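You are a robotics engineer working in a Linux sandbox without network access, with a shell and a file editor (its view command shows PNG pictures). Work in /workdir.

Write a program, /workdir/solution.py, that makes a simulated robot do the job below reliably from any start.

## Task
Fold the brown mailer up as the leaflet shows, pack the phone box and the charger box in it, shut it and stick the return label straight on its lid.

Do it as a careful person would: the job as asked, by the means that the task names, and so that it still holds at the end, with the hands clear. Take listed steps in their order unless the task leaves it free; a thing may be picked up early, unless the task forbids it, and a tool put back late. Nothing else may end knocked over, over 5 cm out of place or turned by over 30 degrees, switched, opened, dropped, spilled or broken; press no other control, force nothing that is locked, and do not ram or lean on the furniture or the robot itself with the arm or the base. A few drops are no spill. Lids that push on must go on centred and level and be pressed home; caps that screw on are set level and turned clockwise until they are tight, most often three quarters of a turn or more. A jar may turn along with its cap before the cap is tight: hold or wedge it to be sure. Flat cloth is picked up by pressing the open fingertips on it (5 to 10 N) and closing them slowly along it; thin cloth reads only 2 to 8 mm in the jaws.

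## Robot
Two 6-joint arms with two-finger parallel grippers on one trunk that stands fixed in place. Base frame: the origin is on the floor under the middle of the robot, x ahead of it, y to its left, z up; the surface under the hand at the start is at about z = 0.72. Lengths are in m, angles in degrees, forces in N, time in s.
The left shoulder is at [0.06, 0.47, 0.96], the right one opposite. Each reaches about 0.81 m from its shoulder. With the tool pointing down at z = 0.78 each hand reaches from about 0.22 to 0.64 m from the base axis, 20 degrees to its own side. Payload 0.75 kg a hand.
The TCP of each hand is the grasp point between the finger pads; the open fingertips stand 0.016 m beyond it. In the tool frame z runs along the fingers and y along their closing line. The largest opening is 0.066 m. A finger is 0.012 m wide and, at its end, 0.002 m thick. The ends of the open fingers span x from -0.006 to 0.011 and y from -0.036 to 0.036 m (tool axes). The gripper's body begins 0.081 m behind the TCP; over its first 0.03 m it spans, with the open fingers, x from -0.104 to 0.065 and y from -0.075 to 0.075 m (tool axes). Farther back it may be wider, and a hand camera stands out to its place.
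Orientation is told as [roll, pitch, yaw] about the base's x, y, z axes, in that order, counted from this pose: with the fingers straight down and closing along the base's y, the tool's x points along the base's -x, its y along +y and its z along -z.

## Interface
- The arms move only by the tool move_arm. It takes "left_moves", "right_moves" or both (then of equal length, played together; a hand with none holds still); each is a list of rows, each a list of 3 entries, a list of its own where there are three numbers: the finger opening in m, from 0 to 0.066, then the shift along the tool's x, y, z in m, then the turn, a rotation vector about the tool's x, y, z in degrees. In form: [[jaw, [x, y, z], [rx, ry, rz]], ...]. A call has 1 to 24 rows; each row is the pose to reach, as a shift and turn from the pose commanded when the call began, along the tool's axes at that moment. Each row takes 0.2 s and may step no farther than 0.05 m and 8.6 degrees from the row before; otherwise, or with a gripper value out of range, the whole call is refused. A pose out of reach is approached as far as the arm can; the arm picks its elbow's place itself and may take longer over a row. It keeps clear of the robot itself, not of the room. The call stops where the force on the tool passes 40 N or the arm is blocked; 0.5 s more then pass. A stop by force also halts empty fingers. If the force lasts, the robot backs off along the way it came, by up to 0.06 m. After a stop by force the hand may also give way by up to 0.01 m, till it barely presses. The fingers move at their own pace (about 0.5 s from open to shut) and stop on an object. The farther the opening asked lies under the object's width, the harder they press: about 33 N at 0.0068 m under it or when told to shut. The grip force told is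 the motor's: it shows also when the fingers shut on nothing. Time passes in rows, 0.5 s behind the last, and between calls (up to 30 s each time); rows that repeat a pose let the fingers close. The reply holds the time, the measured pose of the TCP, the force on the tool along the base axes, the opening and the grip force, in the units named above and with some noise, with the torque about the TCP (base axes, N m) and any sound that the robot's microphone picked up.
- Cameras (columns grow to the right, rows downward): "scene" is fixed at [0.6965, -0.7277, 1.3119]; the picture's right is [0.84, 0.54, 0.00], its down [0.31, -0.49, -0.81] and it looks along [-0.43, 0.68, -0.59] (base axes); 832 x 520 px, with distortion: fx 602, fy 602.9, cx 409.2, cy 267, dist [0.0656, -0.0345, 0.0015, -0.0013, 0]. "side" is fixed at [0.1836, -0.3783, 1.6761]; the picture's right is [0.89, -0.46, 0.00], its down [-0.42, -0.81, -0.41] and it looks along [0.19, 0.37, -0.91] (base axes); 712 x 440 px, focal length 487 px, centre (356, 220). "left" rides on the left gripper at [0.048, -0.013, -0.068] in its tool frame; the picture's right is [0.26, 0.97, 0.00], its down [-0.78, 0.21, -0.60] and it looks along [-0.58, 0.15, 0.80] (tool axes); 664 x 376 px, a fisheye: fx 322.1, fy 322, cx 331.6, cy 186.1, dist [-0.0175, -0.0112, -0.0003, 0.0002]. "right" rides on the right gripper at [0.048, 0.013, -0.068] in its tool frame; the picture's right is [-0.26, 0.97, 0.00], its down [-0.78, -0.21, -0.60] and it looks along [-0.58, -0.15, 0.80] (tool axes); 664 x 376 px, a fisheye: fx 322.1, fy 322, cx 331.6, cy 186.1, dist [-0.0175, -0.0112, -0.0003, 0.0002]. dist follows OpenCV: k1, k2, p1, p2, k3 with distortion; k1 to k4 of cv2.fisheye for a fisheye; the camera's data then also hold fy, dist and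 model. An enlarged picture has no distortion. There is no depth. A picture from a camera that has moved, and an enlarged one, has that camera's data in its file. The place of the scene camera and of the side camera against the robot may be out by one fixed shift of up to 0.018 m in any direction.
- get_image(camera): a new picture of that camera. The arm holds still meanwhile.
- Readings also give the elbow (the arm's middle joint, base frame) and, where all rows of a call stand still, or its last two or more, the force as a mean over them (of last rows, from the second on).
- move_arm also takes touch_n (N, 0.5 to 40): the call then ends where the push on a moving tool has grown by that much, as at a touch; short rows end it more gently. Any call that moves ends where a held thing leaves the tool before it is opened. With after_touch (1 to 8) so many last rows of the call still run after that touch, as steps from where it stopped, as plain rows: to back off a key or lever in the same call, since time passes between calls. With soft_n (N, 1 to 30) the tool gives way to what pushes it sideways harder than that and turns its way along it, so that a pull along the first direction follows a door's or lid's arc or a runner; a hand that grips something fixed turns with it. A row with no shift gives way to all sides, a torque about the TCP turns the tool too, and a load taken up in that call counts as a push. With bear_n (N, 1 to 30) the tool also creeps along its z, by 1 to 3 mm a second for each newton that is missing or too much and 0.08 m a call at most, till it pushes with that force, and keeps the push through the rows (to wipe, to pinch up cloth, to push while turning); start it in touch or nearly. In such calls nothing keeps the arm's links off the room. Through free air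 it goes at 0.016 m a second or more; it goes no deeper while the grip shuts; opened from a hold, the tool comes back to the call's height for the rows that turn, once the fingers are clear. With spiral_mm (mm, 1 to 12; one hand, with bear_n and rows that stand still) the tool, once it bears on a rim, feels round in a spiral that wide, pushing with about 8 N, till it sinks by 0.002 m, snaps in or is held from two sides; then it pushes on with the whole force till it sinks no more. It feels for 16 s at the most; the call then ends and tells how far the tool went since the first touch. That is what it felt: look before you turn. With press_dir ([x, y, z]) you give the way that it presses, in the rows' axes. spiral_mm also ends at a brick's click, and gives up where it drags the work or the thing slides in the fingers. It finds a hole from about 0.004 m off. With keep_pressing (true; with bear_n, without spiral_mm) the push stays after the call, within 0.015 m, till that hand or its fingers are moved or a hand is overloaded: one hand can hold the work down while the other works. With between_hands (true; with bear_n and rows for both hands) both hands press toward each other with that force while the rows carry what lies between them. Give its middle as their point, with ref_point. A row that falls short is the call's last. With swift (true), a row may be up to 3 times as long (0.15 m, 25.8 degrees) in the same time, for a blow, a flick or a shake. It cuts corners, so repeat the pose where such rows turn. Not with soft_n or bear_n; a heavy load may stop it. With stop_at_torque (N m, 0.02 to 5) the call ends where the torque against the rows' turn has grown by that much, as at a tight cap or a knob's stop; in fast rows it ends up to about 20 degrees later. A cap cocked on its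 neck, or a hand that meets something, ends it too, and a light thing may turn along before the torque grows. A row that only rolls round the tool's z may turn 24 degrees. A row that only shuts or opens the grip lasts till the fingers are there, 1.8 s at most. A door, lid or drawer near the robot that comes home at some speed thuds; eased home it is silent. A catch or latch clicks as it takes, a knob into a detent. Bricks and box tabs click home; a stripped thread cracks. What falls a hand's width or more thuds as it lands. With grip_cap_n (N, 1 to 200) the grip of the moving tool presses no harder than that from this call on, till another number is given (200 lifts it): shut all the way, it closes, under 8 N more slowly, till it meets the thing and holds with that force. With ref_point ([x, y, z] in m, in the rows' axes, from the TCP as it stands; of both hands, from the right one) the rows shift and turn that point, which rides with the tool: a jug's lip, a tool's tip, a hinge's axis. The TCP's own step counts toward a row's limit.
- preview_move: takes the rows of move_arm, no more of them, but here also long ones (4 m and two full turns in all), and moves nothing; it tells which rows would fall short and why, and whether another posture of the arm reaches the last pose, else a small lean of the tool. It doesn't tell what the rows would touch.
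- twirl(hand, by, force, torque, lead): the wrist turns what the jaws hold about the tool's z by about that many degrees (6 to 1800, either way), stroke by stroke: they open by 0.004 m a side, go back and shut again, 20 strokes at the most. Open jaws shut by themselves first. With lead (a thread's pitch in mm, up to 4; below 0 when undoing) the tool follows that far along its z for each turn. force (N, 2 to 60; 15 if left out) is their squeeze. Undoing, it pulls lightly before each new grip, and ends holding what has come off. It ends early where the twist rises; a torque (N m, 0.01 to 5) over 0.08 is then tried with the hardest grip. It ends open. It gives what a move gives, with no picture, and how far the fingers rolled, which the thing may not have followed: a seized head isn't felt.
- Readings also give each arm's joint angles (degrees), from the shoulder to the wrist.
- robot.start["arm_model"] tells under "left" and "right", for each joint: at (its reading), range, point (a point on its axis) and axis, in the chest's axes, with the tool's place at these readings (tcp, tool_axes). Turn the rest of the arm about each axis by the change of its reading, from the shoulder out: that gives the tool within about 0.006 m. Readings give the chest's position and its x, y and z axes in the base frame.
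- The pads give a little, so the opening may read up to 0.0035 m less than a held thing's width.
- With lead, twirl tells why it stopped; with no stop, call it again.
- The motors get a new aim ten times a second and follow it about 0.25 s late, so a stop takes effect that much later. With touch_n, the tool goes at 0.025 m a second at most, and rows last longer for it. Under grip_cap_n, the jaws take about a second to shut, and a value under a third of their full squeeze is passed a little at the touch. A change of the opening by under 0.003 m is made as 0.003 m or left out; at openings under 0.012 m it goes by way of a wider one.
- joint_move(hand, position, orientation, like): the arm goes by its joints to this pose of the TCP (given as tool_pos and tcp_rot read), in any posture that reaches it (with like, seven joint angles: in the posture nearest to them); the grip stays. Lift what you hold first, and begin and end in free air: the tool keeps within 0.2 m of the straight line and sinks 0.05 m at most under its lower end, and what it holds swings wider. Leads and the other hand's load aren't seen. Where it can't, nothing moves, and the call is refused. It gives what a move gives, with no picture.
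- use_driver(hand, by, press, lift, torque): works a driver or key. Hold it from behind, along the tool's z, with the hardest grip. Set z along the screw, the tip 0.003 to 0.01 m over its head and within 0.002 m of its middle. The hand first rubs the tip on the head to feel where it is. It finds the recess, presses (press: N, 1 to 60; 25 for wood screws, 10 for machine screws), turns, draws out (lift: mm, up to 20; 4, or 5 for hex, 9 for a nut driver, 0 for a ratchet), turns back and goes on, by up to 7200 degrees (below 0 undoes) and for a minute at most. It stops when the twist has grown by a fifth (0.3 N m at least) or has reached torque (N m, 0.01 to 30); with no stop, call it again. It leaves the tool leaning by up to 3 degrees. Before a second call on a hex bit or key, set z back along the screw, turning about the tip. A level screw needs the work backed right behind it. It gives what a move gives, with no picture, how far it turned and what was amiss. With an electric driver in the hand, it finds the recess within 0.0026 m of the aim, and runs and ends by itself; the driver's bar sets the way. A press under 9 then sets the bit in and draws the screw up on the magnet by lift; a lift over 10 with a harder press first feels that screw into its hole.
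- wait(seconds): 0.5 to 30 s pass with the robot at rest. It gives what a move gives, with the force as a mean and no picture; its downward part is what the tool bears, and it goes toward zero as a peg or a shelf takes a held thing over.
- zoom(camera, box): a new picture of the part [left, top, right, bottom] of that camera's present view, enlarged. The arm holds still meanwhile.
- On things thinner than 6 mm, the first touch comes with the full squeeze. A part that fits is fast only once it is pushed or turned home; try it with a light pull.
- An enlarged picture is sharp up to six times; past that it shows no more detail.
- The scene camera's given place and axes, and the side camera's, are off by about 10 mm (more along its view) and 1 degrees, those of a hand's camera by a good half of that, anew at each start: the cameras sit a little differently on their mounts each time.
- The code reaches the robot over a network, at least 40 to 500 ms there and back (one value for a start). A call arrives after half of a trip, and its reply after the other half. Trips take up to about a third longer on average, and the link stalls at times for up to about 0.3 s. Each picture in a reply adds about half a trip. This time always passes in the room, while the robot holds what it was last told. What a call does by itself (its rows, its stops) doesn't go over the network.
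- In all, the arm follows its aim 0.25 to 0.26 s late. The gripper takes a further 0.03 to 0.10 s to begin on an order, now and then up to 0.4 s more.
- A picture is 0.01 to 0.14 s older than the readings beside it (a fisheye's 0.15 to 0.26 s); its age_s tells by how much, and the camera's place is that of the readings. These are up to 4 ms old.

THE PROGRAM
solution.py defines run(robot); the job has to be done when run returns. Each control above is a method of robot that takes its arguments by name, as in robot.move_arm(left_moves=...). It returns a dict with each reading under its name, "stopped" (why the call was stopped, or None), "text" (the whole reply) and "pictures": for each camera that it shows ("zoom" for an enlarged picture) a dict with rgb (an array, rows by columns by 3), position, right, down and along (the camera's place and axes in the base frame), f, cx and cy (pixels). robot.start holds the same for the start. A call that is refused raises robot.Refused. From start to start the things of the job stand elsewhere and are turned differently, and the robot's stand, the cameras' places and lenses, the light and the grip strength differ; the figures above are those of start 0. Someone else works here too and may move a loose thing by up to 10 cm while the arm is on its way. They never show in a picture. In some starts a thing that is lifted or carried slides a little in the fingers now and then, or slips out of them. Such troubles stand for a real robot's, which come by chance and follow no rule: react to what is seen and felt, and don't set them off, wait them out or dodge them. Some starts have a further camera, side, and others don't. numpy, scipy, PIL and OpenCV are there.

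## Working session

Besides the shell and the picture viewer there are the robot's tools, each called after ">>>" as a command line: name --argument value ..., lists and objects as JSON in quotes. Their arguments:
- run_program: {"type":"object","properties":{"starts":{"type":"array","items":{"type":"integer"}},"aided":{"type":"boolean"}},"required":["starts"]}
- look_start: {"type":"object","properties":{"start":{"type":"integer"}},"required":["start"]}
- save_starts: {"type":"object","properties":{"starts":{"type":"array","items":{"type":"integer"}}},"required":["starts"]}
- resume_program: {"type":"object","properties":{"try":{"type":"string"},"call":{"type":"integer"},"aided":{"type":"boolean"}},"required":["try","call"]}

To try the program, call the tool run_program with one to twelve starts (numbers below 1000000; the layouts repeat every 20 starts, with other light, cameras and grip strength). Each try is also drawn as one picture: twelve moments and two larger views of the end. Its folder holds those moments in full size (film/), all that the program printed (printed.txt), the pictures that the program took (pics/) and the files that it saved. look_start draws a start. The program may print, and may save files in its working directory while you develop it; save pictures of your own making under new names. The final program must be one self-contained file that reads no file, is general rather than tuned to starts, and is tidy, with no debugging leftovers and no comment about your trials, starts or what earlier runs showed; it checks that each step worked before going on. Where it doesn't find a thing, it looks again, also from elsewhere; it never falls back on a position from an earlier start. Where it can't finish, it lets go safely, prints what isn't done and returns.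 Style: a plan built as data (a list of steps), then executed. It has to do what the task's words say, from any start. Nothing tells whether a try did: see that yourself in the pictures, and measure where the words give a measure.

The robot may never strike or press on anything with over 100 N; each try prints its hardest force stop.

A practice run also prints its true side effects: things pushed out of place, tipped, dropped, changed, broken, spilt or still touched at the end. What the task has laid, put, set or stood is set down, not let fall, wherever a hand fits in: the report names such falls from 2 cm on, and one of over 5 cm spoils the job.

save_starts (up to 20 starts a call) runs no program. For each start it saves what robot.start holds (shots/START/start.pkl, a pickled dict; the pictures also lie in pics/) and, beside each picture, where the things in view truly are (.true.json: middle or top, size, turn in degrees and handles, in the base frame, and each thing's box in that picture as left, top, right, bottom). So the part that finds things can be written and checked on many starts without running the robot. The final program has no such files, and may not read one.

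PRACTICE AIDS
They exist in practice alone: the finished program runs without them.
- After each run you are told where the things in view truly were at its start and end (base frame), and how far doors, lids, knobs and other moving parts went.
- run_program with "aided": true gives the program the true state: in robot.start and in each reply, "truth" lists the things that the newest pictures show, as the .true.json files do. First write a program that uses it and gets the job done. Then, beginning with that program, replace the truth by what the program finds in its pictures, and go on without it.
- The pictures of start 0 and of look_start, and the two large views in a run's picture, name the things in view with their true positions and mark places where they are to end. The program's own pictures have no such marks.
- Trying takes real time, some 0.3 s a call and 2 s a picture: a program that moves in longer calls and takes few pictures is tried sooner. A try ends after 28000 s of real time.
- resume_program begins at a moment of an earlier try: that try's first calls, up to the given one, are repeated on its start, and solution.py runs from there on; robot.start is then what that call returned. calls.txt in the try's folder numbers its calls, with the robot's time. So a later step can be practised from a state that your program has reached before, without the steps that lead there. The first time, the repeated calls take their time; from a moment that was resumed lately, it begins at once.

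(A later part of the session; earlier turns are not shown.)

View /workdir/pics/chk502.png

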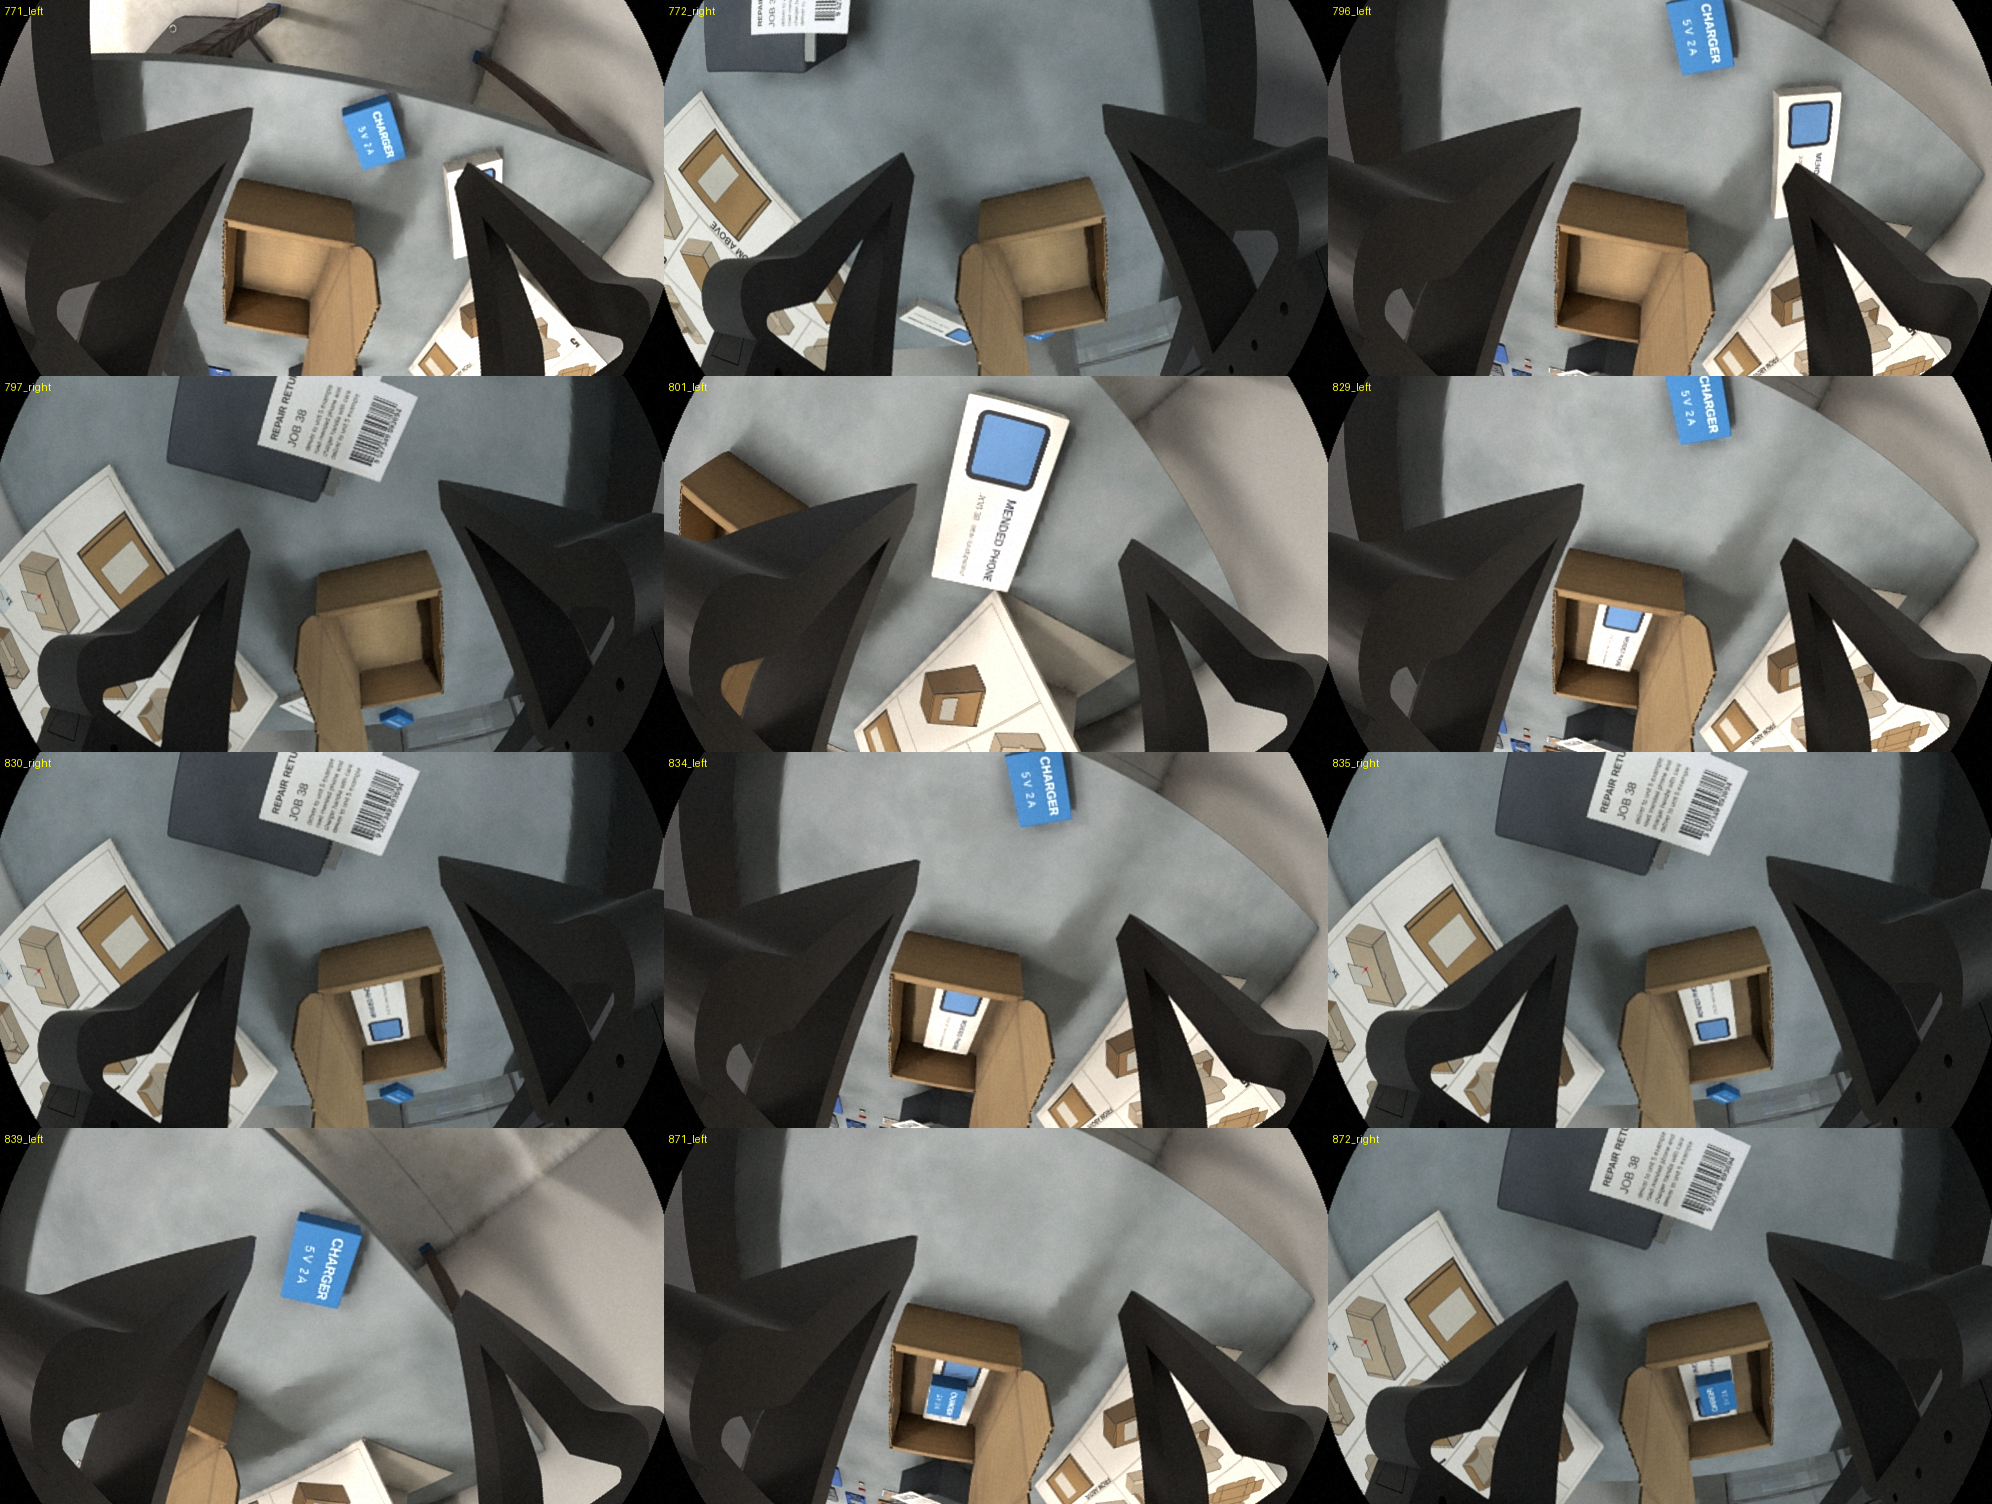

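```bash
cd /workdir && grep -nE "open\(|pickle|truth|imwrite|\.save\(|np\.load|os\.|TODO|debug|DEBUG|start [0-9]|trial|earlier run" solution.py | head; echo ---; grep -nE "^(import|from) " solution.py; echo ---; grep -n "print(" solution.py; echo ---; python3 -m py_compile solution.py && echo compiles; cmp solution.py runs/135_start502/solution.py && echo same_as_tried; tail -90 solution.py
```

```text
658:    """Maximise a score by trial moves, which are halved after each round."""
663:            for trial in moves * size:
664:                for step in (trial, -trial):
774:        trials = np.tile(x, (len(values) + 1, 1))
775:        trials[1:, indices] = values
776:        return max(trials, key=self.score)
---
6:from the front wall to the lid, v to the left and z up.
8:import re
9:from collections import namedtuple
10:from itertools import product
12:import cv2
13:import numpy as np
14:from scipy.optimize import least_squares
15:from scipy.spatial import cKDTree
---
2013:            print('The tabs of a side were not heard to click home.')
2193:            print(f'The label lies {abs(skew):.0f} degrees askew.')
2206:                print(f'While trying to {step.title}: {trouble}')
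2244:            print('Not done: ' + '; '.join(step.title for step in PLAN[k:]) + '.')
2246:    print('The mailer is folded, packed, shut and labelled.')
---
compiles
same_as_tried
                return Hold(hold.turn + change * (1 if abs(change) > 4 else 0.4), u + LABEL_END, -v)
        return hold

    def peel_label(self):
        """Take the label from the feeder, by the grip that suits the right arm best."""
        def cost(hold, slope, flip):
            stroke = peel_stroke(hold, slope, flip)
            return (self.effort(stroke, -1, frame) + 3 * shortfall(Sweep(stroke, -1).points[:, 2].min(), 30)
                    + 0.3 * hold.turn + abs(slope - 22))

        frame = planar(*xy_yaw(self.things['label'].pose))
        holds = [Hold(turn, 0, turn / 4.5) for turn in range(0, 91, 15)]
        hold, slope, flip = min(product(holds, (16, 22, 28, 34), (False, True)), key=lambda key: cost(*key))
        peel = peel_stroke(hold, slope, flip)
        options = [(show_stroke(hold, flip) + stick_stroke(hold) + smooth_stroke(), -1) for flip in (False, True)]
        flipped = bool(self.make_room(options, FINISH, errand=self.errand(peel, -1, frame)))
        self.hold, self.flips = hold, (flipped, not flipped)
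        self.drive.perform(peel, -1, frame)

    def lay_label(self):
        """Take the label from the feeder, unless it still clings to the fingers, and lay it on the lid."""
        if self.drive.attempt(self.find, 'label'):
            self.peel_label()
        if not any(self.drive.attempt(self.drive.perform, show_stroke(self.hold, flip), -1, self.box)
                   for flip in self.flips):
            raise Trouble('the label cannot be brought to the lid')
        return self.work(stick_stroke(self.sight_label(self.hold)), -1)

    def stick_label(self):
        """Lay the label on the lid, press it on and see how straight it lies."""
        if self.label_skew(self.look()) is None and self.label_skew(self.lay_label()) is None:
            raise Trouble('the label is not on the lid')
        skew = self.label_skew(self.work(smooth_stroke(), -1))
        if skew is None:
            raise Trouble('the label has not stayed on the lid')
        if abs(skew) > 5:
            print(f'The label lies {abs(skew):.0f} degrees askew.')
        self.achieved.add('label')

    def carry_out(self, step):
        """Try a step until it is done, and tell whether it is."""
        self.drive.clicks = 0
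        for _ in range(step.tries):
            if step.done(self):
                break
            self.expected = {}
            try:
                step.act(self, *step.arguments)
            except (Trouble, self.robot.Refused) as trouble:
                print(f'While trying to {step.title}: {trouble}')
                if not self.back_off():
                    return False
                if 'survey' in self.achieved:
                    self.drive.attempt(self.look, **self.expected)
        return step.done(self)


Step = namedtuple('Step', 'title act arguments done tries', defaults=(5,))
PLAN = [
    Step('find the mailer', Job.survey, (), lambda job: 'survey' in job.achieved),
    Step('find the boxes and the label', Job.find_things, (), lambda job: job.bounds is not None, 2),
    Step('raise the front wall', Job.raise_wall, ('front',), lambda job: job.folded(front=79)),
    Step('raise the back wall', Job.raise_wall, ('back',), lambda job: job.folded(back=78)),
    Step('loosen the left side', Job.loosen_side, (1,), lambda job: job.folded(innerL=6)),
    Step('loosen the right side', Job.loosen_side, (-1,), lambda job: job.folded(innerR=6)),
    Step('fold the right ears in', Job.fold_ears, (-1,), lambda job: job.folded(front_earR=76, back_earR=76), 6),
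    Step('fold the left ears in', Job.fold_ears, (1,), lambda job: job.folded(front_earL=76, back_earL=76), 6),
    Step('lift the left side', Job.lift_side, (1,), lambda job: job.folded(outerL=25)),
    Step('roll the left side over', Job.roll_side, (1,), lambda job: 'topL' in job.locked),
    Step('lift the right side', Job.lift_side, (-1,), lambda job: job.folded(outerR=25)),
    Step('roll the right side over', Job.roll_side, (-1,), lambda job: 'topR' in job.locked),
    Step('pack the phone box', Job.pack, ('phone',), lambda job: 'phone' in job.achieved, 6),
    Step('pack the charger box', Job.pack, ('charger',), lambda job: 'charger' in job.achieved, 6),
    Step('fold the wings in', Job.fold_wings, (), lambda job: job.folded(lid=45) and job.wings_in()),
    Step('crease the tuck flap', Job.crease_tuck, (), lambda job: job.folded(tuck=45)),
    Step('tuck the flap in', Job.tuck_in, (), Job.tucked_in),
    Step('shut the lid', Job.shut_lid, (), lambda job: job.folded(lid=86, tuck=50), 4),
    Step('stick the label on', Job.stick_label, (), lambda job: 'label' in job.achieved, 3),
]


def run(robot):
    """Carry out the plan, and say what is left undone."""
    job = Job(robot)
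    for k, step in enumerate(PLAN):
        if not job.carry_out(step):
            job.back_off()
            print('Not done: ' + '; '.join(step.title for step in PLAN[k:]) + '.')
            return
    print('The mailer is folded, packed, shut and labelled.')
```

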